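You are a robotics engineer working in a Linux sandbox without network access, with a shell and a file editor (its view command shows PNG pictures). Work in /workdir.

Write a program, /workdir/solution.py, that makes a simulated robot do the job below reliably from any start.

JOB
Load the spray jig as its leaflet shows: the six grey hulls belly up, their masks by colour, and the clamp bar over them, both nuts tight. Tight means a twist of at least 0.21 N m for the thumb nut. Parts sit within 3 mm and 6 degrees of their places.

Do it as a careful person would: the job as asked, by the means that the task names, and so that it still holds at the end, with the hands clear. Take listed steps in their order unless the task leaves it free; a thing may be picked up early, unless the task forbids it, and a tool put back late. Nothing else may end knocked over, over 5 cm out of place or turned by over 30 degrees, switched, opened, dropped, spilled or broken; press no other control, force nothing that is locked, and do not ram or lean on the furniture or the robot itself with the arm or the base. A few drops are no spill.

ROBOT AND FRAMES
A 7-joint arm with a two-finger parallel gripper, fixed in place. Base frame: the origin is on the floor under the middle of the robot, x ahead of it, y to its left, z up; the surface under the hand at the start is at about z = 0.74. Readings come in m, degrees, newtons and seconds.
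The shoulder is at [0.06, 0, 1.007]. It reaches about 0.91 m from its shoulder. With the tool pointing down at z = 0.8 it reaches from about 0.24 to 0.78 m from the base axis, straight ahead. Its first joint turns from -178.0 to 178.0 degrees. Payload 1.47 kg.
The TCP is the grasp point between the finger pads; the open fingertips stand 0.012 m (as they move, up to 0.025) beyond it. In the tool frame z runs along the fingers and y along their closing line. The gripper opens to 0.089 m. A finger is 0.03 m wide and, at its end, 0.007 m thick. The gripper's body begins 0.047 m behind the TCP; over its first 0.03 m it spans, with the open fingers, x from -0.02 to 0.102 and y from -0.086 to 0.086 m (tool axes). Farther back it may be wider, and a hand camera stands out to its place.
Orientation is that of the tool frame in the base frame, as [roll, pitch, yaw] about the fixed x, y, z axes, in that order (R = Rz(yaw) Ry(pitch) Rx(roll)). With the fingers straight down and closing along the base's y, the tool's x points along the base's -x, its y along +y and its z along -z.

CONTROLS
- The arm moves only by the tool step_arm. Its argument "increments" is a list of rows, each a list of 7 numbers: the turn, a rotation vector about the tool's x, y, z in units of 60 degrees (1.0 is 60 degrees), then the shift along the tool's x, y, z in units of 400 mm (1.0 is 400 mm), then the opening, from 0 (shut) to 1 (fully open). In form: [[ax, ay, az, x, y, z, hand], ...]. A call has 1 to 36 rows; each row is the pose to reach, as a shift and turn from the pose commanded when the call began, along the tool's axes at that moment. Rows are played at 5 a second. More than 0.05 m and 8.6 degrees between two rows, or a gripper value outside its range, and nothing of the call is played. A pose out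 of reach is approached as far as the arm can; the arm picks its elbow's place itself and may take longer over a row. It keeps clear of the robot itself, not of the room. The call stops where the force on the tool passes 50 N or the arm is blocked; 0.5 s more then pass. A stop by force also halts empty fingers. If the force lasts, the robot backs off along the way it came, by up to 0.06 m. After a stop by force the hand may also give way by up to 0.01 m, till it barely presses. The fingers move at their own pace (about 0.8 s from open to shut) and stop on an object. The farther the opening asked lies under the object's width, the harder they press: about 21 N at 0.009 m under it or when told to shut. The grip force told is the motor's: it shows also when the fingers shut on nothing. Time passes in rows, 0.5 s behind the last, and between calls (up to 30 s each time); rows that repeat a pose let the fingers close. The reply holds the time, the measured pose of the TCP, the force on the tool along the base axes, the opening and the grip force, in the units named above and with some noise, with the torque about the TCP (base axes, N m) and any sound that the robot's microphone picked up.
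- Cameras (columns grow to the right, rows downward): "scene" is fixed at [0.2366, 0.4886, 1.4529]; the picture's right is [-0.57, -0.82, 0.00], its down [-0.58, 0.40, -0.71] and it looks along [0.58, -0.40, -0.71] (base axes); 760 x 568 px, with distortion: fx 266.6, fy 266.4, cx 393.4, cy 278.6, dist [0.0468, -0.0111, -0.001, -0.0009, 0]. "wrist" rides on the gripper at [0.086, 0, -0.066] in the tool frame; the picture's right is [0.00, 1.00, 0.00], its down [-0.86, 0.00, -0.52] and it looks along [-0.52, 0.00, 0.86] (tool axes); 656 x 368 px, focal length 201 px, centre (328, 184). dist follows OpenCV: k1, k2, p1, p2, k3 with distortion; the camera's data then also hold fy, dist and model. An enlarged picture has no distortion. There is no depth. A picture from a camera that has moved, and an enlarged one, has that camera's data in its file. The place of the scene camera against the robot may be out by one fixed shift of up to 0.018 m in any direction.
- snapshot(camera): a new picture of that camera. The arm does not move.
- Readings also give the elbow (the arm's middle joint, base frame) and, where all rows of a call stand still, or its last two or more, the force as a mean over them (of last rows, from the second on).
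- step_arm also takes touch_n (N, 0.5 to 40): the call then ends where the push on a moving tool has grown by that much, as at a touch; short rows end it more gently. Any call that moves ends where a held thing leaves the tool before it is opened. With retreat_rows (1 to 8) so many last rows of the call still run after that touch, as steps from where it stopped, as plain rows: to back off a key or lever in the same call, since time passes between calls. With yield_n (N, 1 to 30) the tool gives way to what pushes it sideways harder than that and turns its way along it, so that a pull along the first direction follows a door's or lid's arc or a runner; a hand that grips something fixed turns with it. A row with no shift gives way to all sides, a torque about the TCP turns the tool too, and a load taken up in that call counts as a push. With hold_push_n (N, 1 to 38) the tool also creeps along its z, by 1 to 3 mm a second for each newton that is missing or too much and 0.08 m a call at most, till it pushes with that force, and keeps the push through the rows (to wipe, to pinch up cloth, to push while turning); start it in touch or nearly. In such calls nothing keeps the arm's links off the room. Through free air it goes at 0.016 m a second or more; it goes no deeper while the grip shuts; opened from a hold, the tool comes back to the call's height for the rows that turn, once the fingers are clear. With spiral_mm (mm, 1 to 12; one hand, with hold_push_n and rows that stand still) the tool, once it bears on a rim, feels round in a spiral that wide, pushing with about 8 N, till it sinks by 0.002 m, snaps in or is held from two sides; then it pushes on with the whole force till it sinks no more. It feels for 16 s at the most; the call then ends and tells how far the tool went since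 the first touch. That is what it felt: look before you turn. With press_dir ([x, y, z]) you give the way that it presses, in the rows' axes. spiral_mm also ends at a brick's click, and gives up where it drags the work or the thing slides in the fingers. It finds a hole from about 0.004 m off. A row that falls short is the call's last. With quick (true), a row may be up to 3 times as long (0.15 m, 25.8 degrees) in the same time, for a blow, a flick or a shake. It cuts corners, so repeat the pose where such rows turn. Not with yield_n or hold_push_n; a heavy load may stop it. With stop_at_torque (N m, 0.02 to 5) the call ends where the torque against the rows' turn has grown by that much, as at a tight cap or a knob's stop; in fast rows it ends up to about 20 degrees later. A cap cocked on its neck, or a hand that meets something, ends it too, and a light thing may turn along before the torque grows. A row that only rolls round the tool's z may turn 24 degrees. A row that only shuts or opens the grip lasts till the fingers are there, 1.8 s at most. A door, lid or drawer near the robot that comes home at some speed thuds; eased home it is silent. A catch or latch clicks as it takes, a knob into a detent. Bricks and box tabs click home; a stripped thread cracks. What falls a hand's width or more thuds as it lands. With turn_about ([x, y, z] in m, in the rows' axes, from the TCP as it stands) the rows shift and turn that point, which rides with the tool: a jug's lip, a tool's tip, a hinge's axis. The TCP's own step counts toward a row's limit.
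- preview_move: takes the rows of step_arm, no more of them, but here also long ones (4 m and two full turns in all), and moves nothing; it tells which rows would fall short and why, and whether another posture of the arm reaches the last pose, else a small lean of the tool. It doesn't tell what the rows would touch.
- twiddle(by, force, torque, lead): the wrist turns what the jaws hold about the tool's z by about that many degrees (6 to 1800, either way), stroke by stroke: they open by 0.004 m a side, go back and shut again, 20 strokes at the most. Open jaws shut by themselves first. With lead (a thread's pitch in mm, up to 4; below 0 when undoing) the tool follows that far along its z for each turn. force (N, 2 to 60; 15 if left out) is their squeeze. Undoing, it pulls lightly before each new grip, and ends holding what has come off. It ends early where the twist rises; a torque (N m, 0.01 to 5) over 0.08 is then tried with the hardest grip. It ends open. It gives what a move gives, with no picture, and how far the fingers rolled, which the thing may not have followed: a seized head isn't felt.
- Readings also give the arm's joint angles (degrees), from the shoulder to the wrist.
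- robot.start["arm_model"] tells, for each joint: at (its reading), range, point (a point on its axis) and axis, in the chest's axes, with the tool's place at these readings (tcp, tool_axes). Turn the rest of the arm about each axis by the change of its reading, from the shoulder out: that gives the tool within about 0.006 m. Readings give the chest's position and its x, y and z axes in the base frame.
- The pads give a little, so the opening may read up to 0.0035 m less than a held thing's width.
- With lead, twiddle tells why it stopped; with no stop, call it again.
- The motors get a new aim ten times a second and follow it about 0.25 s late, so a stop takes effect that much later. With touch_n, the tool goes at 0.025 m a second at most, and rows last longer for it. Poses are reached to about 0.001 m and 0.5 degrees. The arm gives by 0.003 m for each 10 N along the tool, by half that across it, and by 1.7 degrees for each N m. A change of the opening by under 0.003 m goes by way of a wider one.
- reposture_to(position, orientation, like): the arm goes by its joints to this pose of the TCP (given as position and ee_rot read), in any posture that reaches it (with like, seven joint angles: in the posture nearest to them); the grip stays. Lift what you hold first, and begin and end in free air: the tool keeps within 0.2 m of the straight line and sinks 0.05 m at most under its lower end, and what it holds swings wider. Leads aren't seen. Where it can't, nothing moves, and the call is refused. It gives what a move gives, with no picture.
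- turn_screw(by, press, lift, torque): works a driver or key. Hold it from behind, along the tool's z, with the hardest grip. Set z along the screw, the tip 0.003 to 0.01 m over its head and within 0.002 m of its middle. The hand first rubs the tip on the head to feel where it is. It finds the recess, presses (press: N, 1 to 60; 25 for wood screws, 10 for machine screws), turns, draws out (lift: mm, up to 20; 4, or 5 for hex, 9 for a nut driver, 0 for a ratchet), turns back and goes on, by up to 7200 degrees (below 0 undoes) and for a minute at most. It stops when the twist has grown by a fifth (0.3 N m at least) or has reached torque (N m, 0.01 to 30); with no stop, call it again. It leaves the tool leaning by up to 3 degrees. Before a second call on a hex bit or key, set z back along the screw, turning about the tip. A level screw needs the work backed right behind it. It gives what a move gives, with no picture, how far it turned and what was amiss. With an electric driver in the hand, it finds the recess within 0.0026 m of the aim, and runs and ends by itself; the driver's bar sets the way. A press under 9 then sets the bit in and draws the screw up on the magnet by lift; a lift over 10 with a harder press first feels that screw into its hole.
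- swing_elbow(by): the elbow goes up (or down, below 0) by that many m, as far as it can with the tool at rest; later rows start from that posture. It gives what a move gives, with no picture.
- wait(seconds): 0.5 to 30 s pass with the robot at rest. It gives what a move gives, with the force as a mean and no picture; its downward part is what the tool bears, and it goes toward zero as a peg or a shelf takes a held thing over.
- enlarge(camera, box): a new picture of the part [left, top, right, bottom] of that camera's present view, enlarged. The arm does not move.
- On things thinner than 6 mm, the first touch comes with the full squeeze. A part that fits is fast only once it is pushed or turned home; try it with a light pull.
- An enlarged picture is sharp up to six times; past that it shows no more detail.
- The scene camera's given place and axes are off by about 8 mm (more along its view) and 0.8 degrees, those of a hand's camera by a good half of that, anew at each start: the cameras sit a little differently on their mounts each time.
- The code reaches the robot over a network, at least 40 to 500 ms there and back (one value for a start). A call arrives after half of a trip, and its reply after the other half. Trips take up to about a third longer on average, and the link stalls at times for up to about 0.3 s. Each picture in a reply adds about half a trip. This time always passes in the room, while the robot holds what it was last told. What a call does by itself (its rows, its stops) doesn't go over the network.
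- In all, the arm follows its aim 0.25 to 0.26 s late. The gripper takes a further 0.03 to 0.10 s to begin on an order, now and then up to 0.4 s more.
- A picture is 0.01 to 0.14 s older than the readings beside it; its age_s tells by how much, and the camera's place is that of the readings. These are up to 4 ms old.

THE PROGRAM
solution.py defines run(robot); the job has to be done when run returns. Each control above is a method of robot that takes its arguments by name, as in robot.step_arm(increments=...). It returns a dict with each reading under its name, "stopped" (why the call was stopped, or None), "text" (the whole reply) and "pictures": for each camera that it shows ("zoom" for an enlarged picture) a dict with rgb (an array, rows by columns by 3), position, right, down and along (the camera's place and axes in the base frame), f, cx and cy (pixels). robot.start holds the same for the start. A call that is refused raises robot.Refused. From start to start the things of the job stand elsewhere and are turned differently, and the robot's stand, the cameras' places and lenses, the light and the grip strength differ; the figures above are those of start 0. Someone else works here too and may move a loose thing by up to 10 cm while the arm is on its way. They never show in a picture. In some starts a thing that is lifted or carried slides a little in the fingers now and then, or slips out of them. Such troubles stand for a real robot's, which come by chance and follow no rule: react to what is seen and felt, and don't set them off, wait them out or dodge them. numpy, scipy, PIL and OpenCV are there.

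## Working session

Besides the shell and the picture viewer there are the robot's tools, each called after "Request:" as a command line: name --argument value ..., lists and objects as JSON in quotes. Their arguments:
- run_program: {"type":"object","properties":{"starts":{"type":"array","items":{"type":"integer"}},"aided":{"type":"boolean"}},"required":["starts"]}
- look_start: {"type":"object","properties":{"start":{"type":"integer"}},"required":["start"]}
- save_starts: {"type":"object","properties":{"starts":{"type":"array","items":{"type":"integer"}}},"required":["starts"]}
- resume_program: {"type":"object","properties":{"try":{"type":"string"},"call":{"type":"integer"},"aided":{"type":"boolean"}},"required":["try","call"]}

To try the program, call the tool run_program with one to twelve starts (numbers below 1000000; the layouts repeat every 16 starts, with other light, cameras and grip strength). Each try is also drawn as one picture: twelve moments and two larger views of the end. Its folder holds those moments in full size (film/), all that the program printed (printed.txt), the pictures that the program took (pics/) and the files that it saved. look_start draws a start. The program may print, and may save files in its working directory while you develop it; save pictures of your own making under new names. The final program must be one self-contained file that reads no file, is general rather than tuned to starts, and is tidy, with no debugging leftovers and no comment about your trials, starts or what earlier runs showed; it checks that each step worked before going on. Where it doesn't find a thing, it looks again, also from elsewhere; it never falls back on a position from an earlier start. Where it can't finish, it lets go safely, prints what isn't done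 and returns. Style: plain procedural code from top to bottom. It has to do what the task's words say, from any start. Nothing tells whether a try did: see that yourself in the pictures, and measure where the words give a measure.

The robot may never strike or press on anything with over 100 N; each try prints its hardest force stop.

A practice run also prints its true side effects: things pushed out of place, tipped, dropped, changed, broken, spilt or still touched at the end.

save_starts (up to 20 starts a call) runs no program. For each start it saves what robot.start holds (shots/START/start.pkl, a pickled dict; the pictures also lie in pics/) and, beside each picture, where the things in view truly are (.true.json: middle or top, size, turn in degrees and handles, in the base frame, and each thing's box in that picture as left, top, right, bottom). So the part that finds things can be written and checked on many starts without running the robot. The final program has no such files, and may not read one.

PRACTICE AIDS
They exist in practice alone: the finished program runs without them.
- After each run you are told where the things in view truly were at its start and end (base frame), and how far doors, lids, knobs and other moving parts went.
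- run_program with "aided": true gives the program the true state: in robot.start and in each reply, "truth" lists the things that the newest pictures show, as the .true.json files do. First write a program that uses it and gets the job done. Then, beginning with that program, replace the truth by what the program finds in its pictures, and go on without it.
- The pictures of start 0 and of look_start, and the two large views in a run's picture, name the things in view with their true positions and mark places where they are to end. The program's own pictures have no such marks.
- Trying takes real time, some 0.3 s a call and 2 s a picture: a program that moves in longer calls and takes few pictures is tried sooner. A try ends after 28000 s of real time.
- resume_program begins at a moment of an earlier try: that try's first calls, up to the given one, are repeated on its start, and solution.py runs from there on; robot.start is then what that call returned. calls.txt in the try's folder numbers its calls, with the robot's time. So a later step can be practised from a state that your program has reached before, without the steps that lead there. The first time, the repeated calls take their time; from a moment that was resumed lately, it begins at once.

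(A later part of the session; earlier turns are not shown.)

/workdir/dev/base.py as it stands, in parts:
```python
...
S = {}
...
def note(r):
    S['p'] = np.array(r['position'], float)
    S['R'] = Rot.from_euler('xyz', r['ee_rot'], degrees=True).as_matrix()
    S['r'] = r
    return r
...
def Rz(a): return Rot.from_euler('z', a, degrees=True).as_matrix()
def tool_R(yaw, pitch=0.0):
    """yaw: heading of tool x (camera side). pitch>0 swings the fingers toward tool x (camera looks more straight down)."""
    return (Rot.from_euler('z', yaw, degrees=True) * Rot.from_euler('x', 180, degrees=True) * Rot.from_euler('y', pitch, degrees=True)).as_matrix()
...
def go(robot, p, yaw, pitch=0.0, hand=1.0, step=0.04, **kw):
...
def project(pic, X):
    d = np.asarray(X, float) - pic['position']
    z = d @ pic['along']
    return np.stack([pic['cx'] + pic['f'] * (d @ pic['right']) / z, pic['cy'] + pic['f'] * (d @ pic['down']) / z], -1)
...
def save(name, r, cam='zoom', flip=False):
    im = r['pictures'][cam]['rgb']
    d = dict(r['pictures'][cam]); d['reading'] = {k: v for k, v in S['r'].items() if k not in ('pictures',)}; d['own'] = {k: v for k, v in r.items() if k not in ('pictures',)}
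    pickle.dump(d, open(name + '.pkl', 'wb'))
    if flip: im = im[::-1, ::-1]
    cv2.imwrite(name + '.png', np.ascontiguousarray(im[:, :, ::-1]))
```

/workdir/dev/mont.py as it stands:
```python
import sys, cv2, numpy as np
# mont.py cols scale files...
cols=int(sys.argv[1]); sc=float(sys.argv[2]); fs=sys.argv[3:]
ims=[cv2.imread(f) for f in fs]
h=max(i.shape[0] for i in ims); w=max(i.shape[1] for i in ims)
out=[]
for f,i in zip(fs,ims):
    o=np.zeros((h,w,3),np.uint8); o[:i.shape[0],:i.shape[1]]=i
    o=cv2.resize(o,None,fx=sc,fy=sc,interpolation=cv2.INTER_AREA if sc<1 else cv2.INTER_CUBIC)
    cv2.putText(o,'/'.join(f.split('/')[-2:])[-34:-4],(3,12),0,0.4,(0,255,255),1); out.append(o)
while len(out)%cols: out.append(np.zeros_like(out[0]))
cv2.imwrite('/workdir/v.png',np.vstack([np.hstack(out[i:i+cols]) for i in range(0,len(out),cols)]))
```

Request:
run_program --starts '[0,2,3,5,6,8,11,13,17,33,1000,54321]' --aided true

```text
start 0: the program ran to its end; ended at 5 s after 5 calls; force stops 0; side effects: none; picture: runs/006_start0/film.png
truly, at the start (base frame, m): spray jig middle [0.423, 0.01, 0.775], turned -90.0 degrees; primed hull middle [0.257, 0.346, 0.749], turned -100.0 degrees; primed hull middle [0.335, 0.372, 0.749], turned -77.0 degrees; primed hull middle [0.416, 0.393, 0.749], turned -94.0 degrees; primed hull middle [0.495, 0.38, 0.749], turned -92.0 degrees; primed hull middle [0.555, 0.345, 0.749], turned -91.0 degrees; primed hull middle [0.632, 0.369, 0.749], turned 113.0 degrees; spray mask middle [0.42, -0.334, 0.754], turned -92.0 degrees; spray mask middle [0.269, -0.306, 0.754], turned -101.0 degrees; spray mask middle [0.344, -0.325, 0.754], turned -91.0 degrees; spray mask middle [0.55, -0.355, 0.754], turned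 -89.0 degrees; spray mask middle [0.635, -0.321, 0.754], turned -85.0 degrees; spray mask middle [0.485, -0.33, 0.754], turned -90.0 degrees; clamp bar middle [0.313, 0.01, 0.758], turned -90.0 degrees; spacer sleeve middle [0.355, 0.274, 0.758], turned 92.0 degrees; thick washer middle [0.259, 0.035, 0.755], turned 90.0 degrees
truly, at the end (base frame, m): spray jig middle [0.423, 0.01, 0.775], turned -90.0 degrees; primed hull middle [0.257, 0.346, 0.749], turned -100.0 degrees; primed hull middle [0.335, 0.372, 0.749], turned -77.0 degrees; primed hull middle [0.416, 0.393, 0.749], turned -94.0 degrees; primed hull middle [0.495, 0.38, 0.749], turned -92.0 degrees; primed hull middle [0.555, 0.345, 0.749], turned -91.0 degrees; primed hull middle [0.632, 0.369, 0.749], turned 113.0 degrees; spray mask middle [0.42, -0.334, 0.754], turned -92.0 degrees; spray mask middle [0.269, -0.306, 0.754], turned -101.0 degrees; spray mask middle [0.344, -0.325, 0.754], turned -91.0 degrees; spray mask middle [0.55, -0.355, 0.754], turned -89.0 degrees; spray mask middle [0.635, -0.321, 0.754], turned -85.0 degrees; spray mask middle [0.485, -0.33, 0.754], turned -90.0 degrees; clamp bar middle [0.313, 0.01, 0.758], turned -90.0 degrees; spacer sleeve middle [0.355, 0.274, 0.758], turned 92.0 degrees; thick washer middle [0.259, 0.035, 0.755], turned 90.0 degrees

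start 2: the program ran to its end; ended at 13 s after 6 calls; force stops 0; side effects: none; picture: runs/006_start2/film.png
truly, at the start (base frame, m): spray jig middle [0.398, 0.342, 0.775], turned -45.0 degrees; primed hull middle [0.04, 0.471, 0.749], turned 158.0 degrees; primed hull middle [0.09, 0.535, 0.749], turned -40.0 degrees; primed hull middle [0.174, 0.547, 0.749], turned -36.0 degrees; primed hull middle [0.248, 0.616, 0.749], turned -31.0 degrees; primed hull middle [0.304, 0.678, 0.749], turned 137.0 degrees; primed hull middle [0.314, 0.762, 0.749], turned 135.0 degrees; spray mask middle [0.628, 0.101, 0.754], turned -50.0 degrees; spray mask middle [0.532, -0.007, 0.754], turned -51.0 degrees; spray mask middle [0.583, 0.046, 0.754], turned -43.0 degrees; spray mask middle [0.714, 0.215, 0.754], turned -43.0 degrees; spray mask middle [0.756, 0.273, 0.754], turned 130.0 degrees; spray mask middle [0.682, 0.145, 0.754], turned -45.0 degrees; clamp bar middle [0.32, 0.264, 0.758], turned -45.0 degrees; spacer sleeve middle [0.083, 0.366, 0.758], turned -66.0 degrees; thick washer middle [0.264, 0.243, 0.755], turned 135.0 degrees
truly, at the end (base frame, m): spray jig middle [0.398, 0.342, 0.775], turned -45.0 degrees; primed hull middle [0.04, 0.471, 0.749], turned 158.0 degrees; primed hull middle [0.09, 0.535, 0.749], turned -40.0 degrees; primed hull middle [0.174, 0.547, 0.749], turned -36.0 degrees; primed hull middle [0.248, 0.616, 0.749], turned -31.0 degrees; primed hull middle [0.304, 0.678, 0.749], turned 137.0 degrees; primed hull middle [0.314, 0.762, 0.749], turned 135.0 degrees; spray mask middle [0.628, 0.101, 0.754], turned -50.0 degrees; spray mask middle [0.532, -0.007, 0.754], turned -51.0 degrees; spray mask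 middle [0.583, 0.046, 0.754], turned -43.0 degrees; spray mask middle [0.714, 0.215, 0.754], turned -43.0 degrees; spray mask middle [0.756, 0.273, 0.754], turned 130.0 degrees; spray mask middle [0.682, 0.145, 0.754], turned -45.0 degrees; clamp bar middle [0.32, 0.264, 0.758], turned -45.0 degrees; spacer sleeve middle [0.083, 0.366, 0.758], turned -66.0 degrees; thick washer middle [0.264, 0.243, 0.755], turned 135.0 degrees

start 3: the program ran to its end; ended at 12 s after 6 calls; force stops 0; side effects: none; picture: runs/006_start3/film.png
truly, at the start (base frame, m): spray jig middle [0.433, 0.306, 0.775], turned -45.0 degrees; primed hull middle [0.112, 0.401, 0.749], turned -35.0 degrees; primed hull middle [0.162, 0.478, 0.749], turned -48.0 degrees; primed hull middle [0.166, 0.561, 0.749], turned -48.0 degrees; primed hull middle [0.268, 0.571, 0.749], turned -43.0 degrees; primed hull middle [0.29, 0.636, 0.749], turned -46.0 degrees; primed hull middle [0.365, 0.676, 0.749], turned 169.0 degrees; spray mask middle [0.671, 0.05, 0.754], turned -41.0 degrees; spray mask middle [0.527, -0.042, 0.754], turned -54.0 degrees; spray mask middle [0.598, 0.008, 0.754], turned 139.0 degrees; spray mask middle [0.767, 0.159, 0.754], turned -46.0 degrees; spray mask middle [0.83, 0.197, 0.754], turned -39.0 degrees; spray mask middle [0.731, 0.094, 0.754], turned -42.0 degrees; clamp bar middle [0.356, 0.228, 0.758], turned -45.0 degrees; spacer sleeve middle [0.057, 0.478, 0.758], turned -134.0 degrees; thick washer middle [0.3, 0.208, 0.755], turned 135.0 degrees
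truly, at the end (base frame, m): spray jig middle [0.433, 0.306, 0.775], turned -45.0 degrees; primed hull middle [0.112, 0.401, 0.749], turned -35.0 degrees; primed hull middle [0.162, 0.478, 0.749], turned -48.0 degrees; primed hull middle [0.166, 0.561, 0.749], turned -48.0 degrees; primed hull middle [0.268, 0.571, 0.749], turned -43.0 degrees; primed hull middle [0.29, 0.636, 0.749], turned -46.0 degrees; primed hull middle [0.365, 0.676, 0.749], turned 169.0 degrees; spray mask middle [0.671, 0.05, 0.754], turned -41.0 degrees; spray mask middle [0.527, -0.042, 0.754], turned -54.0 degrees; spray mask middle [0.598, 0.008, 0.754], turned 139.0 degrees; spray mask middle [0.767, 0.159, 0.754], turned -46.0 degrees; spray mask middle [0.83, 0.197, 0.754], turned -39.0 degrees; spray mask middle [0.731, 0.094, 0.754], turned -42.0 degrees; clamp bar middle [0.356, 0.228, 0.758], turned -45.0 degrees; spacer sleeve middle [0.057, 0.478, 0.758], turned -134.0 degrees; thick washer middle [0.3, 0.208, 0.755], turned 135.0 degrees

start 5: the program ran to its end; ended at 12 s after 6 calls; force stops 0; side effects: none; picture: runs/006_start5/film.png
truly, at the start (base frame, m): spray jig middle [0.363, 0.377, 0.775], turned -45.0 degrees; primed hull middle [0.002, 0.505, 0.749], turned -42.0 degrees; primed hull middle [0.026, 0.568, 0.749], turned -45.0 degrees; primed hull middle [0.098, 0.581, 0.749], turned -44.0 degrees; primed hull middle [0.179, 0.635, 0.749], turned -21.0 degrees; primed hull middle [0.22, 0.71, 0.749], turned -48.0 degrees; primed hull middle [0.282, 0.75, 0.749], turned -44.0 degrees; spray mask middle [0.598, 0.131, 0.754], turned -47.0 degrees; spray mask middle [0.452, 0.048, 0.754], turned -43.0 degrees; spray mask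 middle [0.582, 0.011, 0.754], turned -46.0 degrees; spray mask middle [0.687, 0.237, 0.754], turned -41.0 degrees; spray mask middle [0.75, 0.295, 0.754], turned -39.0 degrees; spray mask middle [0.647, 0.18, 0.754], turned -45.0 degrees; clamp bar middle [0.265, 0.309, 0.758], turned -46.0 degrees; spacer sleeve middle [0.059, 0.666, 0.758], turned -43.0 degrees; thick washer middle [0.209, 0.289, 0.755], turned 134.0 degrees
truly, at the end (base frame, m): spray jig middle [0.363, 0.377, 0.775], turned -45.0 degrees; primed hull middle [0.002, 0.505, 0.749], turned -42.0 degrees; primed hull middle [0.026, 0.568, 0.749], turned -45.0 degrees; primed hull middle [0.098, 0.581, 0.749], turned -44.0 degrees; primed hull middle [0.179, 0.635, 0.749], turned -21.0 degrees; primed hull middle [0.22, 0.71, 0.749], turned -48.0 degrees; primed hull middle [0.282, 0.75, 0.749], turned -44.0 degrees; spray mask middle [0.598, 0.131, 0.754], turned -47.0 degrees; spray mask middle [0.452, 0.048, 0.754], turned -43.0 degrees; spray mask middle [0.582, 0.011, 0.754], turned -46.0 degrees; spray mask middle [0.687, 0.237, 0.754], turned -41.0 degrees; spray mask middle [0.75, 0.295, 0.754], turned -39.0 degrees; spray mask middle [0.647, 0.18, 0.754], turned -45.0 degrees; clamp bar middle [0.265, 0.309, 0.758], turned -46.0 degrees; spacer sleeve middle [0.059, 0.666, 0.758], turned -43.0 degrees; thick washer middle [0.209, 0.289, 0.755], turned 134.0 degrees

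start 6: the program ran to its end; ended at 4 s after 5 calls; force stops 0; side effects: none; picture: runs/006_start6/film.png
truly, at the start (base frame, m): spray jig middle [0.473, -0.04, 0.775], turned -90.0 degrees; primed hull middle [0.303, 0.325, 0.749], turned 58.0 degrees; primed hull middle [0.392, 0.312, 0.749], turned -88.0 degrees; primed hull middle [0.46, 0.296, 0.749], turned -91.0 degrees; primed hull middle [0.532, 0.339, 0.749], turned -94.0 degrees; primed hull middle [0.603, 0.242, 0.749], turned -75.0 degrees; primed hull middle [0.691, 0.302, 0.749], turned -91.0 degrees; spray mask middle [0.465, -0.38, 0.754], turned -92.0 degrees; spray mask middle [0.308, -0.373, 0.754], turned -85.0 degrees; spray mask middle [0.382, -0.359, 0.754], turned -93.0 degrees; spray mask middle [0.607, -0.393, 0.754], turned -89.0 degrees; spray mask middle [0.679, -0.361, 0.754], turned -83.0 degrees; spray mask middle [0.535, -0.38, 0.754], turned -90.0 degrees; clamp bar middle [0.363, -0.04, 0.758], turned -90.0 degrees; spacer sleeve middle [0.322, 0.216, 0.758], turned 130.0 degrees; thick washer middle [0.309, -0.015, 0.755], turned 90.0 degrees
truly, at the end (base frame, m): spray jig middle [0.473, -0.04, 0.775], turned -90.0 degrees; primed hull middle [0.303, 0.325, 0.749], turned 58.0 degrees; primed hull middle [0.392, 0.312, 0.749], turned -88.0 degrees; primed hull middle [0.46, 0.296, 0.749], turned -91.0 degrees; primed hull middle [0.532, 0.339, 0.749], turned -94.0 degrees; primed hull middle [0.603, 0.242, 0.749], turned -75.0 degrees; primed hull middle [0.691, 0.302, 0.749], turned -91.0 degrees; spray mask middle [0.465, -0.38, 0.754], turned -92.0 degrees; spray mask middle [0.308, -0.373, 0.754], turned -85.0 degrees; spray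 mask middle [0.382, -0.359, 0.754], turned -93.0 degrees; spray mask middle [0.607, -0.393, 0.754], turned -89.0 degrees; spray mask middle [0.679, -0.361, 0.754], turned -83.0 degrees; spray mask middle [0.535, -0.38, 0.754], turned -90.0 degrees; clamp bar middle [0.363, -0.04, 0.758], turned -90.0 degrees; spacer sleeve middle [0.322, 0.216, 0.758], turned 130.0 degrees; thick washer middle [0.309, -0.015, 0.755], turned 90.0 degrees

start 8: the program ran to its end; ended at 13 s after 7 calls; force stops 0; side effects: none; picture: runs/006_start8/film.png
truly, at the start (base frame, m): spray jig middle [0.423, -0.14, 0.775], turned -90.0 degrees; primed hull middle [0.266, 0.229, 0.749], turned -101.0 degrees; primed hull middle [0.343, 0.16, 0.749], turned -76.0 degrees; primed hull middle [0.418, 0.195, 0.749], turned -89.0 degrees; primed hull middle [0.489, 0.198, 0.749], turned -83.0 degrees; primed hull middle [0.555, 0.212, 0.749], turned -92.0 degrees; primed hull middle [0.622, 0.178, 0.749], turned -94.0 degrees; spray mask middle [0.415, -0.48, 0.754], turned -92.0 degrees; spray mask middle [0.263, -0.499, 0.754], turned -83.0 degrees; spray mask middle [0.342, -0.483, 0.754], turned -82.0 degrees; spray mask middle [0.56, -0.438, 0.754], turned -93.0 degrees; spray mask middle [0.639, -0.503, 0.754], turned -88.0 degrees; spray mask middle [0.489, -0.472, 0.754], turned -93.0 degrees; clamp bar middle [0.313, -0.14, 0.758], turned -90.0 degrees; spacer sleeve middle [0.265, 0.106, 0.758], turned -96.0 degrees; thick washer middle [0.259, -0.115, 0.755], turned 90.0 degrees
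truly, at the end (base frame, m): spray jig middle [0.423, -0.14, 0.775], turned -90.0 degrees; primed hull middle [0.266, 0.229, 0.749], turned -101.0 degrees; primed hull middle [0.343, 0.16, 0.749], turned -76.0 degrees; primed hull middle [0.418, 0.195, 0.749], turned -89.0 degrees; primed hull middle [0.489, 0.198, 0.749], turned -83.0 degrees; primed hull middle [0.555, 0.212, 0.749], turned -92.0 degrees; primed hull middle [0.622, 0.178, 0.749], turned -94.0 degrees; spray mask middle [0.415, -0.48, 0.754], turned -92.0 degrees; spray mask middle [0.263, -0.499, 0.754], turned -83.0 degrees; spray mask middle [0.342, -0.483, 0.754], turned -82.0 degrees; spray mask middle [0.56, -0.438, 0.754], turned -93.0 degrees; spray mask middle [0.639, -0.503, 0.754], turned -88.0 degrees; spray mask middle [0.489, -0.472, 0.754], turned -93.0 degrees; clamp bar middle [0.313, -0.14, 0.758], turned -90.0 degrees; spacer sleeve middle [0.265, 0.106, 0.758], turned -96.0 degrees; thick washer middle [0.259, -0.115, 0.755], turned 90.0 degrees

start 11: the program ran to its end; ended at 4 s after 5 calls; force stops 0; side effects: none; picture: runs/006_start11/film.png
truly, at the start (base frame, m): spray jig middle [0.423, -0.09, 0.775], turned -90.0 degrees; primed hull middle [0.252, 0.272, 0.749], turned 58.0 degrees; primed hull middle [0.332, 0.259, 0.749], turned -90.0 degrees; primed hull middle [0.402, 0.289, 0.749], turned -87.0 degrees; primed hull middle [0.468, 0.257, 0.749], turned -92.0 degrees; primed hull middle [0.56, 0.229, 0.749], turned -93.0 degrees; primed hull middle [0.64, 0.217, 0.749], turned -94.0 degrees; spray mask middle [0.417, -0.413, 0.754], turned -90.0 degrees; spray mask middle [0.271, -0.461, 0.754], turned -82.0 degrees; spray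 mask middle [0.345, -0.43, 0.754], turned -88.0 degrees; spray mask middle [0.528, -0.358, 0.754], turned 176.0 degrees; spray mask middle [0.625, -0.47, 0.754], turned -98.0 degrees; spray mask middle [0.546, -0.469, 0.754], turned 84.0 degrees; clamp bar middle [0.319, -0.117, 0.758], turned -90.0 degrees; spacer sleeve middle [0.428, 0.178, 0.758], turned 149.0 degrees; thick washer middle [0.265, -0.092, 0.755], turned 90.0 degrees
truly, at the end (base frame, m): spray jig middle [0.423, -0.09, 0.775], turned -90.0 degrees; primed hull middle [0.252, 0.272, 0.749], turned 58.0 degrees; primed hull middle [0.332, 0.259, 0.749], turned -90.0 degrees; primed hull middle [0.402, 0.289, 0.749], turned -87.0 degrees; primed hull middle [0.468, 0.257, 0.749], turned -92.0 degrees; primed hull middle [0.56, 0.229, 0.749], turned -93.0 degrees; primed hull middle [0.64, 0.217, 0.749], turned -94.0 degrees; spray mask middle [0.417, -0.413, 0.754], turned -90.0 degrees; spray mask middle [0.271, -0.461, 0.754], turned -82.0 degrees; spray mask middle [0.345, -0.43, 0.754], turned -88.0 degrees; spray mask middle [0.528, -0.358, 0.754], turned 176.0 degrees; spray mask middle [0.625, -0.47, 0.754], turned -98.0 degrees; spray mask middle [0.546, -0.469, 0.754], turned 84.0 degrees; clamp bar middle [0.319, -0.117, 0.758], turned -90.0 degrees; spacer sleeve middle [0.428, 0.178, 0.758], turned 149.0 degrees; thick washer middle [0.265, -0.092, 0.755], turned 90.0 degrees

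start 13: the program ran to its end; ended at 5 s after 5 calls; force stops 0; side effects: none; picture: runs/006_start13/film.png
truly, at the start (base frame, m): spray jig middle [0.423, -0.04, 0.775], turned -90.0 degrees; primed hull middle [0.254, 0.318, 0.749], turned -115.0 degrees; primed hull middle [0.341, 0.336, 0.749], turned -94.0 degrees; primed hull middle [0.42, 0.33, 0.749], turned -83.0 degrees; primed hull middle [0.491, 0.318, 0.749], turned -83.0 degrees; primed hull middle [0.56, 0.282, 0.749], turned -93.0 degrees; primed hull middle [0.635, 0.348, 0.749], turned 72.0 degrees; spray mask middle [0.405, -0.444, 0.754], turned -82.0 degrees; spray mask middle [0.236, -0.361, 0.754], turned 90.0 degrees; spray mask middle [0.313, -0.373, 0.754], turned 103.0 degrees; spray mask middle [0.561, -0.379, 0.754], turned -90.0 degrees; spray mask middle [0.634, -0.337, 0.754], turned 96.0 degrees; spray mask middle [0.495, -0.356, 0.754], turned -94.0 degrees; clamp bar middle [0.312, -0.035, 0.758], turned -88.0 degrees; spacer sleeve middle [0.265, 0.153, 0.764], turned -167.0 degrees; thick washer middle [0.257, -0.012, 0.755], turned 92.0 degrees
truly, at the end (base frame, m): spray jig middle [0.423, -0.04, 0.775], turned -90.0 degrees; primed hull middle [0.254, 0.318, 0.749], turned -115.0 degrees; primed hull middle [0.341, 0.336, 0.749], turned -94.0 degrees; primed hull middle [0.42, 0.33, 0.749], turned -83.0 degrees; primed hull middle [0.491, 0.318, 0.749], turned -83.0 degrees; primed hull middle [0.56, 0.282, 0.749], turned -93.0 degrees; primed hull middle [0.635, 0.348, 0.749], turned 72.0 degrees; spray mask middle [0.405, -0.444, 0.754], turned -82.0 degrees; spray mask middle [0.236, -0.361, 0.754], turned 90.0 degrees; spray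 mask middle [0.313, -0.373, 0.754], turned 103.0 degrees; spray mask middle [0.561, -0.379, 0.754], turned -90.0 degrees; spray mask middle [0.634, -0.337, 0.754], turned 96.0 degrees; spray mask middle [0.495, -0.356, 0.754], turned -94.0 degrees; clamp bar middle [0.312, -0.035, 0.758], turned -88.0 degrees; spacer sleeve middle [0.265, 0.153, 0.764], turned -167.0 degrees; thick washer middle [0.257, -0.012, 0.755], turned 92.0 degrees

start 17: the program ran to its end; ended at 6 s after 5 calls; force stops 0; side effects: none; picture: runs/006_start17/film.png
truly, at the start (base frame, m): spray jig middle [0.473, 0.01, 0.775], turned -90.0 degrees; primed hull middle [0.31, 0.326, 0.749], turned -99.0 degrees; primed hull middle [0.386, 0.341, 0.749], turned -105.0 degrees; primed hull middle [0.465, 0.328, 0.749], turned -91.0 degrees; primed hull middle [0.535, 0.329, 0.749], turned -79.0 degrees; primed hull middle [0.607, 0.361, 0.749], turned -84.0 degrees; primed hull middle [0.685, 0.346, 0.749], turned 92.0 degrees; spray mask middle [0.46, -0.325, 0.754], turned 91.0 degrees; spray mask middle [0.299, -0.279, 0.754], turned -91.0 degrees; spray mask middle [0.369, -0.327, 0.754], turned -85.0 degrees; spray mask middle [0.603, -0.304, 0.754], turned -94.0 degrees; spray mask middle [0.674, -0.337, 0.754], turned -90.0 degrees; spray mask middle [0.524, -0.334, 0.754], turned -89.0 degrees; clamp bar middle [0.367, 0.009, 0.758], turned -89.0 degrees; spacer sleeve middle [0.266, -0.025, 0.758], turned -41.0 degrees; thick washer middle [0.313, 0.033, 0.755], turned 91.0 degrees
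truly, at the end (base frame, m): spray jig middle [0.473, 0.01, 0.775], turned -90.0 degrees; primed hull middle [0.31, 0.326, 0.749], turned -99.0 degrees; primed hull middle [0.386, 0.341, 0.749], turned -105.0 degrees; primed hull middle [0.465, 0.328, 0.749], turned -91.0 degrees; primed hull middle [0.535, 0.329, 0.749], turned -79.0 degrees; primed hull middle [0.607, 0.361, 0.749], turned -84.0 degrees; primed hull middle [0.685, 0.346, 0.749], turned 92.0 degrees; spray mask middle [0.46, -0.325, 0.754], turned 91.0 degrees; spray mask middle [0.299, -0.279, 0.754], turned -91.0 degrees; spray mask middle [0.369, -0.327, 0.754], turned -85.0 degrees; spray mask middle [0.603, -0.304, 0.754], turned -94.0 degrees; spray mask middle [0.674, -0.337, 0.754], turned -90.0 degrees; spray mask middle [0.524, -0.334, 0.754], turned -89.0 degrees; clamp bar middle [0.367, 0.009, 0.758], turned -89.0 degrees; spacer sleeve middle [0.266, -0.025, 0.758], turned -41.0 degrees; thick washer middle [0.313, 0.033, 0.755], turned 91.0 degrees

start 33: the program ran to its end; ended at 13 s after 7 calls; force stops 0; side effects: none; picture: runs/006_start33/film.png
truly, at the start (base frame, m): spray jig middle [0.473, 0.01, 0.775], turned -90.0 degrees; primed hull middle [0.31, 0.326, 0.749], turned -99.0 degrees; primed hull middle [0.386, 0.341, 0.749], turned -105.0 degrees; primed hull middle [0.465, 0.328, 0.749], turned -91.0 degrees; primed hull middle [0.535, 0.329, 0.749], turned -79.0 degrees; primed hull middle [0.607, 0.361, 0.749], turned -84.0 degrees; primed hull middle [0.685, 0.346, 0.749], turned 92.0 degrees; spray mask middle [0.46, -0.325, 0.754], turned 91.0 degrees; spray mask middle [0.299, -0.279, 0.754], turned -91.0 degrees; spray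 mask middle [0.369, -0.327, 0.754], turned -85.0 degrees; spray mask middle [0.603, -0.304, 0.754], turned -94.0 degrees; spray mask middle [0.674, -0.337, 0.754], turned -90.0 degrees; spray mask middle [0.524, -0.334, 0.754], turned -89.0 degrees; clamp bar middle [0.367, 0.009, 0.758], turned -89.0 degrees; spacer sleeve middle [0.266, -0.025, 0.758], turned -41.0 degrees; thick washer middle [0.313, 0.033, 0.755], turned 91.0 degrees
truly, at the end (base frame, m): spray jig middle [0.473, 0.01, 0.775], turned -90.0 degrees; primed hull middle [0.31, 0.326, 0.749], turned -99.0 degrees; primed hull middle [0.386, 0.341, 0.749], turned -105.0 degrees; primed hull middle [0.465, 0.328, 0.749], turned -91.0 degrees; primed hull middle [0.535, 0.329, 0.749], turned -79.0 degrees; primed hull middle [0.607, 0.361, 0.749], turned -84.0 degrees; primed hull middle [0.685, 0.346, 0.749], turned 92.0 degrees; spray mask middle [0.46, -0.325, 0.754], turned 91.0 degrees; spray mask middle [0.299, -0.279, 0.754], turned -91.0 degrees; spray mask middle [0.369, -0.327, 0.754], turned -85.0 degrees; spray mask middle [0.603, -0.304, 0.754], turned -94.0 degrees; spray mask middle [0.674, -0.337, 0.754], turned -90.0 degrees; spray mask middle [0.524, -0.334, 0.754], turned -89.0 degrees; clamp bar middle [0.367, 0.009, 0.758], turned -89.0 degrees; spacer sleeve middle [0.266, -0.025, 0.758], turned -41.0 degrees; thick washer middle [0.313, 0.033, 0.755], turned 91.0 degrees

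start 1000: the program ran to its end; ended at 13 s after 7 calls; force stops 0; side effects: none; picture: runs/006_start1000/film.png
truly, at the start (base frame, m): spray jig middle [0.423, -0.14, 0.775], turned -90.0 degrees; primed hull middle [0.266, 0.229, 0.749], turned -101.0 degrees; primed hull middle [0.343, 0.16, 0.749], turned -76.0 degrees; primed hull middle [0.418, 0.196, 0.749], turned -89.0 degrees; primed hull middle [0.489, 0.198, 0.749], turned -83.0 degrees; primed hull middle [0.555, 0.212, 0.749], turned -92.0 degrees; primed hull middle [0.622, 0.179, 0.749], turned -94.0 degrees; spray mask middle [0.415, -0.48, 0.754], turned -92.0 degrees; spray mask middle [0.263, -0.499, 0.754], turned -83.0 degrees; spray mask middle [0.342, -0.483, 0.754], turned -82.0 degrees; spray mask middle [0.56, -0.438, 0.754], turned -93.0 degrees; spray mask middle [0.639, -0.502, 0.754], turned -88.0 degrees; spray mask middle [0.489, -0.471, 0.754], turned -93.0 degrees; clamp bar middle [0.313, -0.14, 0.758], turned -90.0 degrees; spacer sleeve middle [0.265, 0.107, 0.758], turned -96.0 degrees; thick washer middle [0.259, -0.115, 0.755], turned 90.0 degrees
truly, at the end (base frame, m): spray jig middle [0.423, -0.14, 0.775], turned -90.0 degrees; primed hull middle [0.266, 0.229, 0.749], turned -101.0 degrees; primed hull middle [0.343, 0.16, 0.749], turned -76.0 degrees; primed hull middle [0.418, 0.196, 0.749], turned -89.0 degrees; primed hull middle [0.489, 0.198, 0.749], turned -83.0 degrees; primed hull middle [0.555, 0.212, 0.749], turned -92.0 degrees; primed hull middle [0.622, 0.179, 0.749], turned -94.0 degrees; spray mask middle [0.415, -0.48, 0.754], turned -92.0 degrees; spray mask middle [0.263, -0.499, 0.754], turned -83.0 degrees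; spray mask middle [0.342, -0.483, 0.754], turned -82.0 degrees; spray mask middle [0.56, -0.438, 0.754], turned -93.0 degrees; spray mask middle [0.639, -0.502, 0.754], turned -88.0 degrees; spray mask middle [0.489, -0.471, 0.754], turned -93.0 degrees; clamp bar middle [0.313, -0.14, 0.758], turned -90.0 degrees; spacer sleeve middle [0.265, 0.107, 0.758], turned -96.0 degrees; thick washer middle [0.259, -0.115, 0.755], turned 90.0 degrees

start 54321: the program ran to its end; ended at 12 s after 7 calls; force stops 0; side effects: none; picture: runs/006_start54321/film.png
truly, at the start (base frame, m): spray jig middle [0.473, 0.01, 0.775], turned -90.0 degrees; primed hull middle [0.31, 0.326, 0.749], turned -99.0 degrees; primed hull middle [0.387, 0.341, 0.749], turned -105.0 degrees; primed hull middle [0.466, 0.328, 0.749], turned -91.0 degrees; primed hull middle [0.535, 0.329, 0.749], turned -79.0 degrees; primed hull middle [0.607, 0.361, 0.749], turned -84.0 degrees; primed hull middle [0.685, 0.346, 0.749], turned 92.0 degrees; spray mask middle [0.46, -0.325, 0.754], turned 91.0 degrees; spray mask middle [0.299, -0.28, 0.754], turned -91.0 degrees; spray mask middle [0.369, -0.327, 0.754], turned -85.0 degrees; spray mask middle [0.602, -0.304, 0.754], turned -94.0 degrees; spray mask middle [0.674, -0.337, 0.754], turned -90.0 degrees; spray mask middle [0.524, -0.334, 0.754], turned -89.0 degrees; clamp bar middle [0.367, 0.009, 0.758], turned -89.0 degrees; spacer sleeve middle [0.266, -0.025, 0.758], turned -41.0 degrees; thick washer middle [0.313, 0.033, 0.755], turned 91.0 degrees
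truly, at the end (base frame, m): spray jig middle [0.473, 0.01, 0.775], turned -90.0 degrees; primed hull middle [0.31, 0.326, 0.749], turned -99.0 degrees; primed hull middle [0.387, 0.341, 0.749], turned -105.0 degrees; primed hull middle [0.466, 0.328, 0.749], turned -91.0 degrees; primed hull middle [0.535, 0.329, 0.749], turned -79.0 degrees; primed hull middle [0.607, 0.361, 0.749], turned -84.0 degrees; primed hull middle [0.685, 0.346, 0.749], turned 92.0 degrees; spray mask middle [0.46, -0.325, 0.754], turned 91.0 degrees; spray mask middle [0.299, -0.28, 0.754], turned -91.0 degrees; spray mask middle [0.369, -0.327, 0.754], turned -85.0 degrees; spray mask middle [0.602, -0.304, 0.754], turned -94.0 degrees; spray mask middle [0.674, -0.337, 0.754], turned -90.0 degrees; spray mask middle [0.524, -0.334, 0.754], turned -89.0 degrees; clamp bar middle [0.367, 0.009, 0.758], turned -89.0 degrees; spacer sleeve middle [0.266, -0.025, 0.758], turned -41.0 degrees; thick washer middle [0.313, 0.033, 0.755], turned 91.0 degrees
```

```bash
cd /workdir/runs; python3 ../dev/mont.py 4 0.7 006_*/above.png 006_start{0,2,5,1000}/step2.png
```

```text
(no output)
```

View /workdir/v.png

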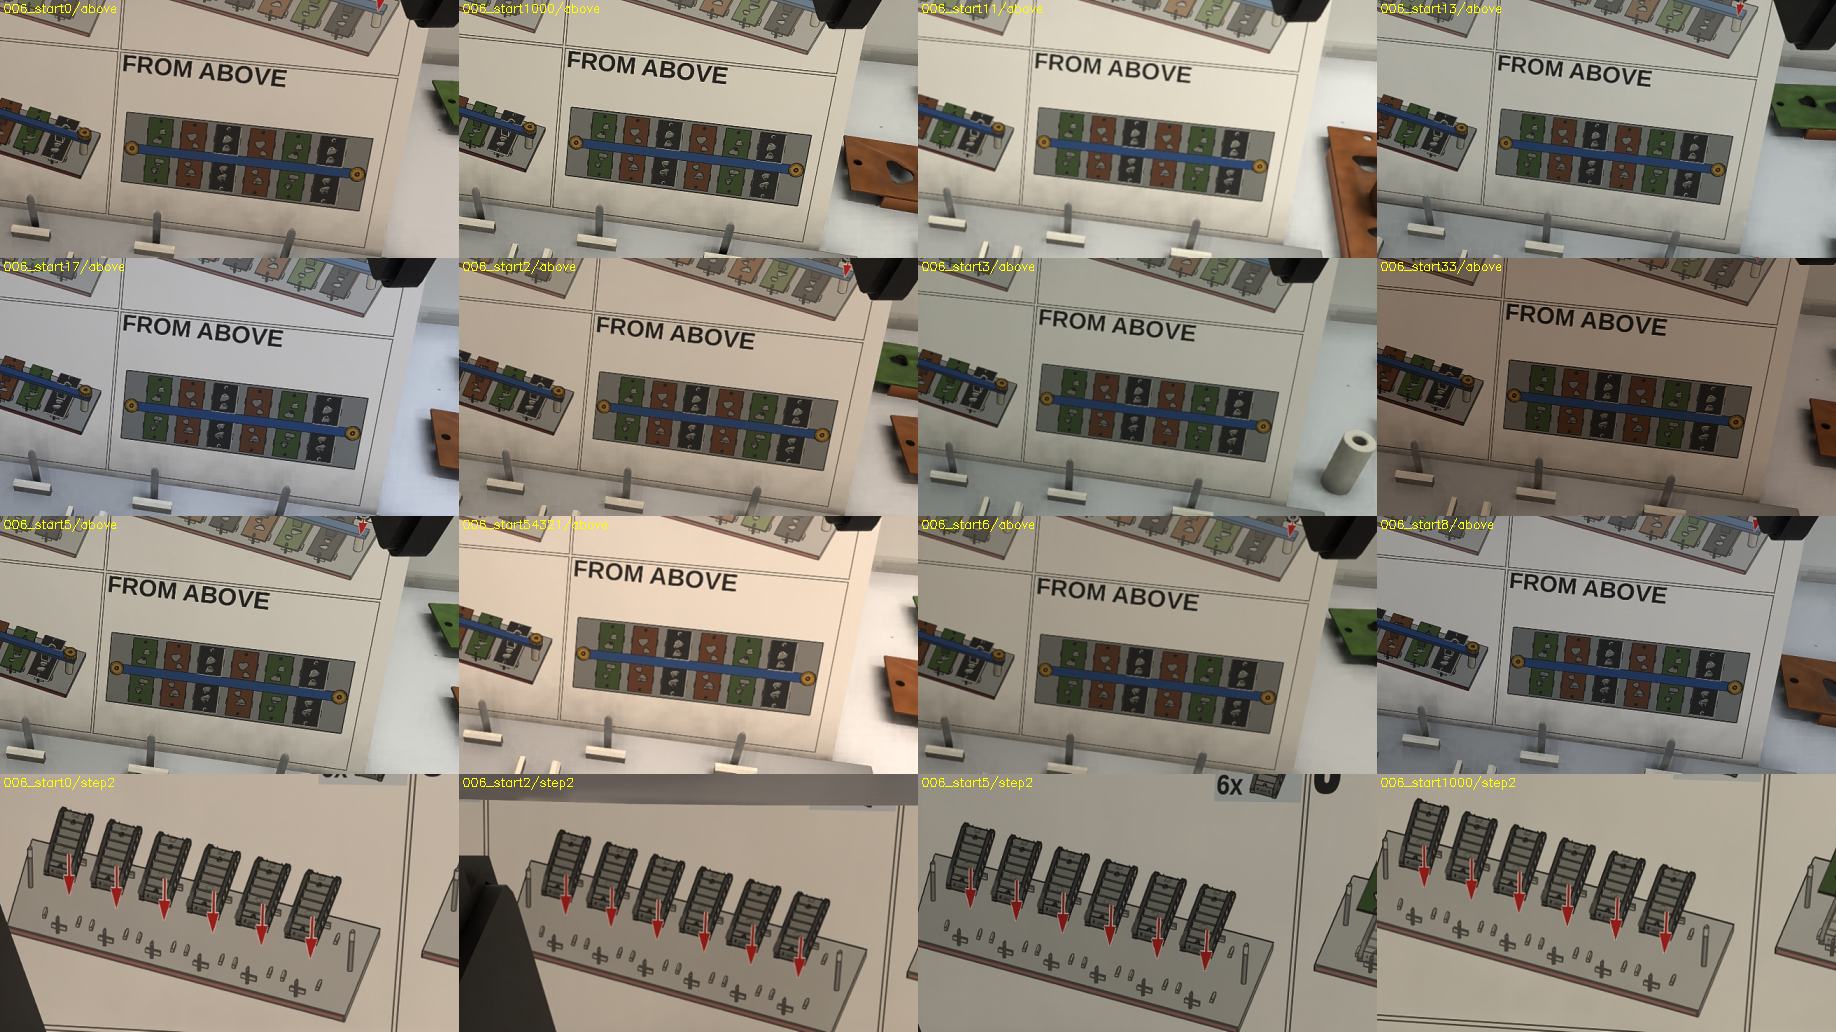

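```bash
cd /workdir; cat dev/base.py > solution.py; cat >> solution.py <<'EOF'

def err(p, R):
    e = (S['p'] - p) * 1000; w = Rot.from_matrix(S['R'] @ R.T).as_rotvec(degrees=True)
    return ' '.join('%5.2f' % x for x in e) + ' | ' + ' '.join('%5.2f' % x for x in w) + ' F %s t %.1f w %.4f' % (S['r']['ft_force'], S['r']['t'], S['r']['width'])
def lin(robot, p, R, hand, n=1, still=0, gain=1.0, **kw):
    d = S['R'].T @ (p - S['p']) * gain; w = Rot.from_matrix(S['R'].T @ R).as_rotvec(degrees=True) * gain
    rows = [[float(x) for x in list(w * min(k, n) / n / 60) + list(d * min(k, n) / n / 0.4) + [hand]] for k in range(1, n + still + 1)]
    return note(robot.step_arm(increments=rows, **kw))
def run(robot):
    note(robot.start)
    j = [t for t in robot.start['truth'] if t['name']=='spray jig'][0]
    c = np.array(j['centre']); h = j['yaw']
    def P(a, b, z): return np.array([c[0], c[1], 0]) + Rz(h) @ np.array([a, b, z])
    go(robot, P(0, -0.1, 1.0), h + 180)
    for p, y in ((P(-0.1, 0, 0.84), h + 90), (P(0.1, 0, 0.84), h + 60), (P(-0.03, 0, 0.84), h - 90)):
        R = tool_R(y)
        go(robot, p + [0,0,0.03], y, hand=0.5); go(robot, p, y, hand=0.5); print('arrive ', err(p, R), S['r']['joint angles'])
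        lin(robot, p, R, 0.5, 1, 2, 0); print('still  ', err(p, R))
        for k in range(4):
            lin(robot, p, R, 0.5, 1, 2); print('correct', err(p, R))
        for k in range(3):
            p = p - [0, 0, 0.008]
            lin(robot, p, R, 0.5, 2, 2); print('down   ', err(p, R))
        p = p - [0, 0, 0.008]
        r = lin(robot, p, R, 0.5, 2, 0, touch_n=3); print('downT  ', err(p, R), r['stopped'])
    go(robot, P(0, 0, 0.85), h + 90)
    for w in (1.0, 0.6, 0.3, 0.0):
        p = P(0, 0, 0.785); R = tool_R(h + 90)
        go(robot, p, h + 90, hand=w); lin(robot, p, R, w, 1, 3)
        r = lin(robot, p - [0, 0, 0.03], R, w, 15, touch_n=2); print('touch', w, err(P(0,0,0.752), R), r['stopped'])
        r = note(robot.wait(seconds=0.5)); print('  wait', err(P(0,0,0.752), R))
        lin(robot, p, R, w, 2)
    print(r['text'])
    go(robot, P(0, -0.1, 0.9), h + 180, hand=0.5)
    pic = robot.start['pictures']['scene']; u, v = project(pic, S['p'] + [0,0,0.04])
    save('side1', robot.enlarge(camera='scene', box=[int(u-70), int(v-52), int(u+70), int(v+52)]))
    go(robot, P(0, -0.1, 0.9), h + 90, hand=0.5)
    save('side2', robot.enlarge(camera='scene', box=[int(u-70), int(v-52), int(u+70), int(v+52)]))
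    go(robot, P(0, -0.1, 0.9), h + 0, hand=0.2)
    save('side3', robot.enlarge(camera='scene', box=[int(u-70), int(v-52), int(u+70), int(v+52)]))
    r = robot.preview_move(increments=[[0,0,0,0.0,-1.5,0,1]]); print(r)
EOF
```

```text
(no output)
```

Request:
run_program --starts '[1]' --aided true

```text
start 1: the program ran to its end; ended at 101 s after 64 calls; force stops 0; side effects: none; picture: runs/007_start1/film.png
truly, at the start (base frame, m): spray jig middle [0.473, 0.01, 0.775], turned -90.0 degrees; primed hull middle [0.31, 0.326, 0.749], turned -99.0 degrees; primed hull middle [0.387, 0.341, 0.749], turned -105.0 degrees; primed hull middle [0.466, 0.328, 0.749], turned -91.0 degrees; primed hull middle [0.535, 0.329, 0.749], turned -79.0 degrees; primed hull middle [0.607, 0.361, 0.749], turned -84.0 degrees; primed hull middle [0.685, 0.346, 0.749], turned 92.0 degrees; spray mask middle [0.46, -0.325, 0.754], turned 91.0 degrees; spray mask middle [0.299, -0.28, 0.754], turned -91.0 degrees; spray mask middle [0.369, -0.327, 0.754], turned -85.0 degrees; spray mask middle [0.602, -0.304, 0.754], turned -94.0 degrees; spray mask middle [0.674, -0.337, 0.754], turned -90.0 degrees; spray mask middle [0.524, -0.334, 0.754], turned -89.0 degrees; clamp bar middle [0.367, 0.009, 0.758], turned -89.0 degrees; spacer sleeve middle [0.266, -0.025, 0.758], turned -41.0 degrees; thick washer middle [0.313, 0.033, 0.755], turned 91.0 degrees
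truly, at the end (base frame, m): spray jig middle [0.473, 0.01, 0.775], turned -90.0 degrees; primed hull middle [0.31, 0.326, 0.749], turned -99.0 degrees; primed hull middle [0.387, 0.341, 0.749], turned -105.0 degrees; primed hull middle [0.466, 0.328, 0.749], turned -91.0 degrees; primed hull middle [0.535, 0.329, 0.749], turned -79.0 degrees; primed hull middle [0.607, 0.361, 0.749], turned -84.0 degrees; primed hull middle [0.685, 0.346, 0.749], turned 92.0 degrees; spray mask middle [0.46, -0.325, 0.754], turned 91.0 degrees; spray mask middle [0.299, -0.28, 0.754], turned -91.0 degrees; spray mask middle [0.369, -0.327, 0.754], turned -85.0 degrees; spray mask middle [0.602, -0.304, 0.754], turned -94.0 degrees; spray mask middle [0.674, -0.337, 0.754], turned -90.0 degrees; spray mask middle [0.524, -0.334, 0.754], turned -89.0 degrees; clamp bar middle [0.367, 0.009, 0.758], turned -89.0 degrees; spacer sleeve middle [0.266, -0.025, 0.758], turned -41.0 degrees; thick washer middle [0.313, 0.033, 0.755], turned 91.0 degrees
d 0.0 degrees; no clear posture reaches the last pose from here)', 'would fall short': 'row 1 (row 1: the arm is stretched; short by 0.204 m and 0.0 degrees; no clear posture reaches the last pose from here)', 'truth': [{'name': 'spray jig', 'centre': [0.473, 0.01, 0.775], 'size': [0.456, 0.14, 0.07], 'yaw': -90.0, 'tilt': 0, 'foot_top_z': [0.74, 0.81]}, {'name': 'primed hull', 'centre': [0.31, 0.326, 0.749], 'size': [0.1, 0.041, 0.018], 'yaw': -99.0, 'tilt': 0, 'foot_top_z': [0.74, 0.758]}, {'name': 'primed hull', 'centre': [0.387, 0.341, 0.749], 'size': [0.1, 0.041, 0.018], 'yaw': -105.0, 'tilt': 0, 'foot_top_z': [0.74, 0.758]}, {'name': 'primed hull', 'centre': [0.466, 0.328, 0.749], 'size': [0.1, 0.041, 0.018], 'yaw': -91.0, 'tilt': 0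, 'foot_top_z': [0.74, 0.758]}, {'name': 'primed hull', 'centre': [0.535, 0.329, 0.749], 'size': [0.1, 0.041, 0.018], 'yaw': -79.0, 'tilt': 0, 'foot_top_z': [0.74, 0.758]}, {'name': 'primed hull', 'centre': [0.607, 0.361, 0.749], 'size': [0.1, 0.041, 0.018], 'yaw': -84.0, 'tilt': 0, 'foot_top_z': [0.74, 0.758]}, {'name': 'primed hull', 'centre': [0.685, 0.346, 0.749], 'size': [0.1, 0.041, 0.018], 'yaw': 92.0, 'tilt': 0, 'foot_top_z': [0.74, 0.758]}, {'name': 'spray mask', 'centre': [0.46, -0.325, 0.754], 'size': [0.13, 0.047, 0.028], 'yaw': 91.0, 'tilt': 0, 'foot_top_z': [0.74, 0.768]}, {'name': 'spray mask', 'centre': [0.299, -0.28, 0.754], 'size': [0.13, 0.047, 0.028], 'yaw': -91.0, 'tilt': 0, 'foot_top_z': [0.74, 0.768]}, {'name': 'spray mask', 'centre': [0.369, -0.327, 0.754], 'size': [0.13, 0.047, 0.028], 'yaw': -85.0, 'tilt': 0, 'foot_top_z': [0.74, 0.768]}, {'name': 'spray mask', 'centre': [0.602, -0.304, 0.754], 'size': [0.13, 0.047, 0.028], 'yaw': -94.0, 'tilt': 0, 'foot_top_z': [0.74, 0.768]}, {'name': 'spray mask', 'centre': [0.674, -0.337, 0.754], 'size': [0.13, 0.047, 0.028], 'yaw': -90.0, 'tilt': 0, 'foot_top_z': [0.74, 0.768]}, {'name': 'spray mask', 'centre': [0.524, -0.334, 0.754], 'size': [0.13, 0.047, 0.028], 'yaw': -89.0, 'tilt': 0, 'foot_top_z': [0.74, 0.768]}, {'name': 'clamp bar', 'centre': [0.367, 0.009, 0.758], 'size': [0.448, 0.018, 0.008], 'yaw': -89.0, 'tilt': 0, 'foot_top_z': [0.754, 0.762]}, {'name': 'spacer sleeve', 'centre': [0.266, -0.025, 0.758], 'size': [0.016, 0.016, 0.037], 'yaw': -41.0, 'tilt': 0, 'foot_top_z': [0.74, 0.777]}, {'name': 'thick washer', 'centre': [0.313, 0.033, 0.755], 'size': [0.022, 0.022, 0.004], 'yaw': 91.0, 'tilt': 0, 'foot_top_z': [0.753, 0.757]}], 'pictures': {}}
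```

```bash
cd /workdir/runs/007_start1; cut -c1-400 printed.txt | head -40; python3 ../../dev/mont.py 3 0.85 side?.png
```

```text
arrive   0.50 -0.40 -0.30 | -0.00  0.20  0.30 F [0.6, 0.6, 0.5] t 7.4 w 0.0439 [33.9, 3.8, -19.0, 135.7, 1.9, 40.9, 13.1]
still    0.60 -0.10  0.00 | -0.00  0.10  0.30 F [0.5, -0.4, 0.2] t 8.7 w 0.0439
correct -0.30  0.70  0.00 |  0.00  0.10 -0.20 F [0.7, 0.4, 0.5] t 10.0 w 0.0439
correct  0.10 -1.00 -1.20 |  0.00  0.10 -0.20 F [-1.1, 0.2, 0.5] t 11.3 w 0.0439
correct  0.00  0.70  1.20 | -0.00  0.10  0.30 F [-0.3, 0.3, 1.4] t 12.7 w 0.0439
correct -0.40  0.40 -0.40 |  0.00 -0.20  0.00 F [-0.6, 0.2, 0.4] t 14.0 w 0.0439
down     0.10  0.30 -0.10 |  0.00 -0.20  0.00 F [-0.5, -0.3, 0.0] t 15.5 w 0.0439
down    -0.50  0.50 -0.60 |  0.00 -0.20  0.00 F [-0.8, 0.4, -0.4] t 17.0 w 0.0439
down     0.50 -0.40  0.60 |  0.30  0.20 -0.00 F [-0.2, -0.4, -0.8] t 18.5 w 0.0439
downT    0.20 -0.50  0.90 | -0.20  0.00  0.00 F [0.8, 0.1, -0.8] t 19.6 w 0.0439 None
arrive  -0.10 -0.40  0.40 | -0.09  0.05  0.10 F [-0.2, -0.2, 0.5] t 22.4 w 0.0439 [18.6, 3.0, -30.9, 136.9, 2.2, 40.6, 15.9]
still   -0.40 -0.30  0.50 | -0.09  0.05  0.10 F [-0.1, 0.8, -0.7] t 23.8 w 0.0439
correct -0.30 -0.10 -0.30 | -0.09  0.05  0.10 F [-0.3, 0.3, 0.0] t 25.1 w 0.0439
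correct  0.10  0.50 -0.30 |  0.35 -0.20 -0.40 F [0.0, 0.1, 0.6] t 26.4 w 0.0439
correct  0.00 -0.20 -0.30 | -0.09  0.05  0.10 F [0.0, 0.1, 0.9] t 27.7 w 0.0439
correct -0.10 -0.20 -0.30 | -0.09  0.05  0.10 F [-0.5, -0.2, 0.6] t 29.0 w 0.0439
down    -0.90  0.40  0.10 | -0.09  0.05  0.10 F [-0.5, 0.0, 0.5] t 30.5 w 0.0439
down    -0.70 -0.80  0.00 | -0.09  0.05  0.10 F [-0.2, -0.3, 0.5] t 32.0 w 0.0439
down     0.30  0.60  0.50 |  0.35 -0.20 -0.30 F [0.2, -0.1, 0.4] t 33.5 w 0.0439
downT   -0.10  0.40 -0.40 |  0.00 -0.00  0.10 F [-0.2, 0.3, -0.8] t 34.8 w 0.0439 None
arrive   0.10 -1.50 -1.20 |  0.10  0.10 -0.10 F [-0.8, 0.0, -0.1] t 42.7 w 0.0439 [23.4, 1.5, -18.1, 138.6, 1.0, 40.0, -175.4]
still    0.10 -1.40 -1.00 |  0.20 -0.00 -0.10 F [-0.5, -0.1, -0.1] t 44.0 w 0.0439
correct -0.30  0.90  0.20 | -0.30 -0.20  0.10 F [0.4, -0.2, 0.3] t 45.3 w 0.0439
correct -0.60 -0.50  0.10 | -0.00  0.20  0.10 F [0.4, 0.2, 0.6] t 46.6 w 0.0439
correct  0.20  0.40  0.10 | -0.00  0.20  0.10 F [0.5, 0.5, 0.8] t 48.0 w 0.0439
correct -0.10 -0.30  0.40 |  0.10 -0.20 -0.20 F [0.3, -0.2, 0.5] t 49.3 w 0.0439
down     0.10 -0.30 -0.30 |  0.10 -0.20 -0.20 F [0.9, 0.5, 0.6] t 50.8 w 0.0439
down     0.40  0.50 -0.40 | -0.40 -0.00  0.20 F [0.2, -0.9, 0.3] t 52.3 w 0.0439
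down    -0.30 -0.30  0.00 |  0.30  0.20  0.10 F [-0.3, 0.0, -0.2] t 53.8 w 0.0439
downT   -0.20 -0.50  0.60 |  0.00 -0.10  0.10 F [-0.3, -0.4, 0.0] t 54.9 w 0.0439 None
touch 1.0  0.60 -0.40 12.30 | -0.10 -0.20 -0.10 F [0.2, 0.3, -0.1] t 67.1 w 0.0890 stopped in row 12: the force on the tool changed by as much as was asked; the commanded pose now lies on the row's line, as far along as the tool got
  wait  0.60 -0.40 12.30 | -0.20 -0.20 -0.10 F [0.2, -0.5, 0.9] t 68.3 w 0.0890
touch 0.6  0.50  0.60 22.70 |  0.10  0.10 -0.10 F [-1.2, -0.1, -0.1] t 74.0 w 0.0526 stopped in row 7: the force on the tool changed by as much as was asked; the commanded pose now lies on the row's line, as far along as the tool got
  wait  0.60  0.50 22.70 |  0.10  0.10 -0.10 F [-0.1, -0.4, -0.5] t 75.2 w 0.0526
touch 0.3  0.50 -1.00 25.20 |  0.10  0.20 -0.10 F [-0.3, 0.2, -0.2] t 81.0 w 0.0267 stopped in row 5: the force on the tool changed by as much as was asked; the commanded pose now lies on the row's line, as far along as the tool got
  wait  0.50 -1.00 25.30 |  0.10  0.10 -0.10 F [-0.5, 0.8, 0.5] t 82.2 w 0.0267
touch 0.0 -1.00  0.10 24.40 |  0.10  0.10 -0.10 F [1.0, 0.9, 0.7] t 87.7 w 0.0001 stopped in row 6: the force on the tool changed by as much as was asked; the commanded pose now lies on the row's line, as far along as the tool got
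  wait -1.00  0.10 24.40 |  0.10  0.10 -0.10 F [-0.3, -0.4, 0.1] t 88.9 w 0.0001
t: 88.9
position: [0.472, 0.0101, 0.7764]
```

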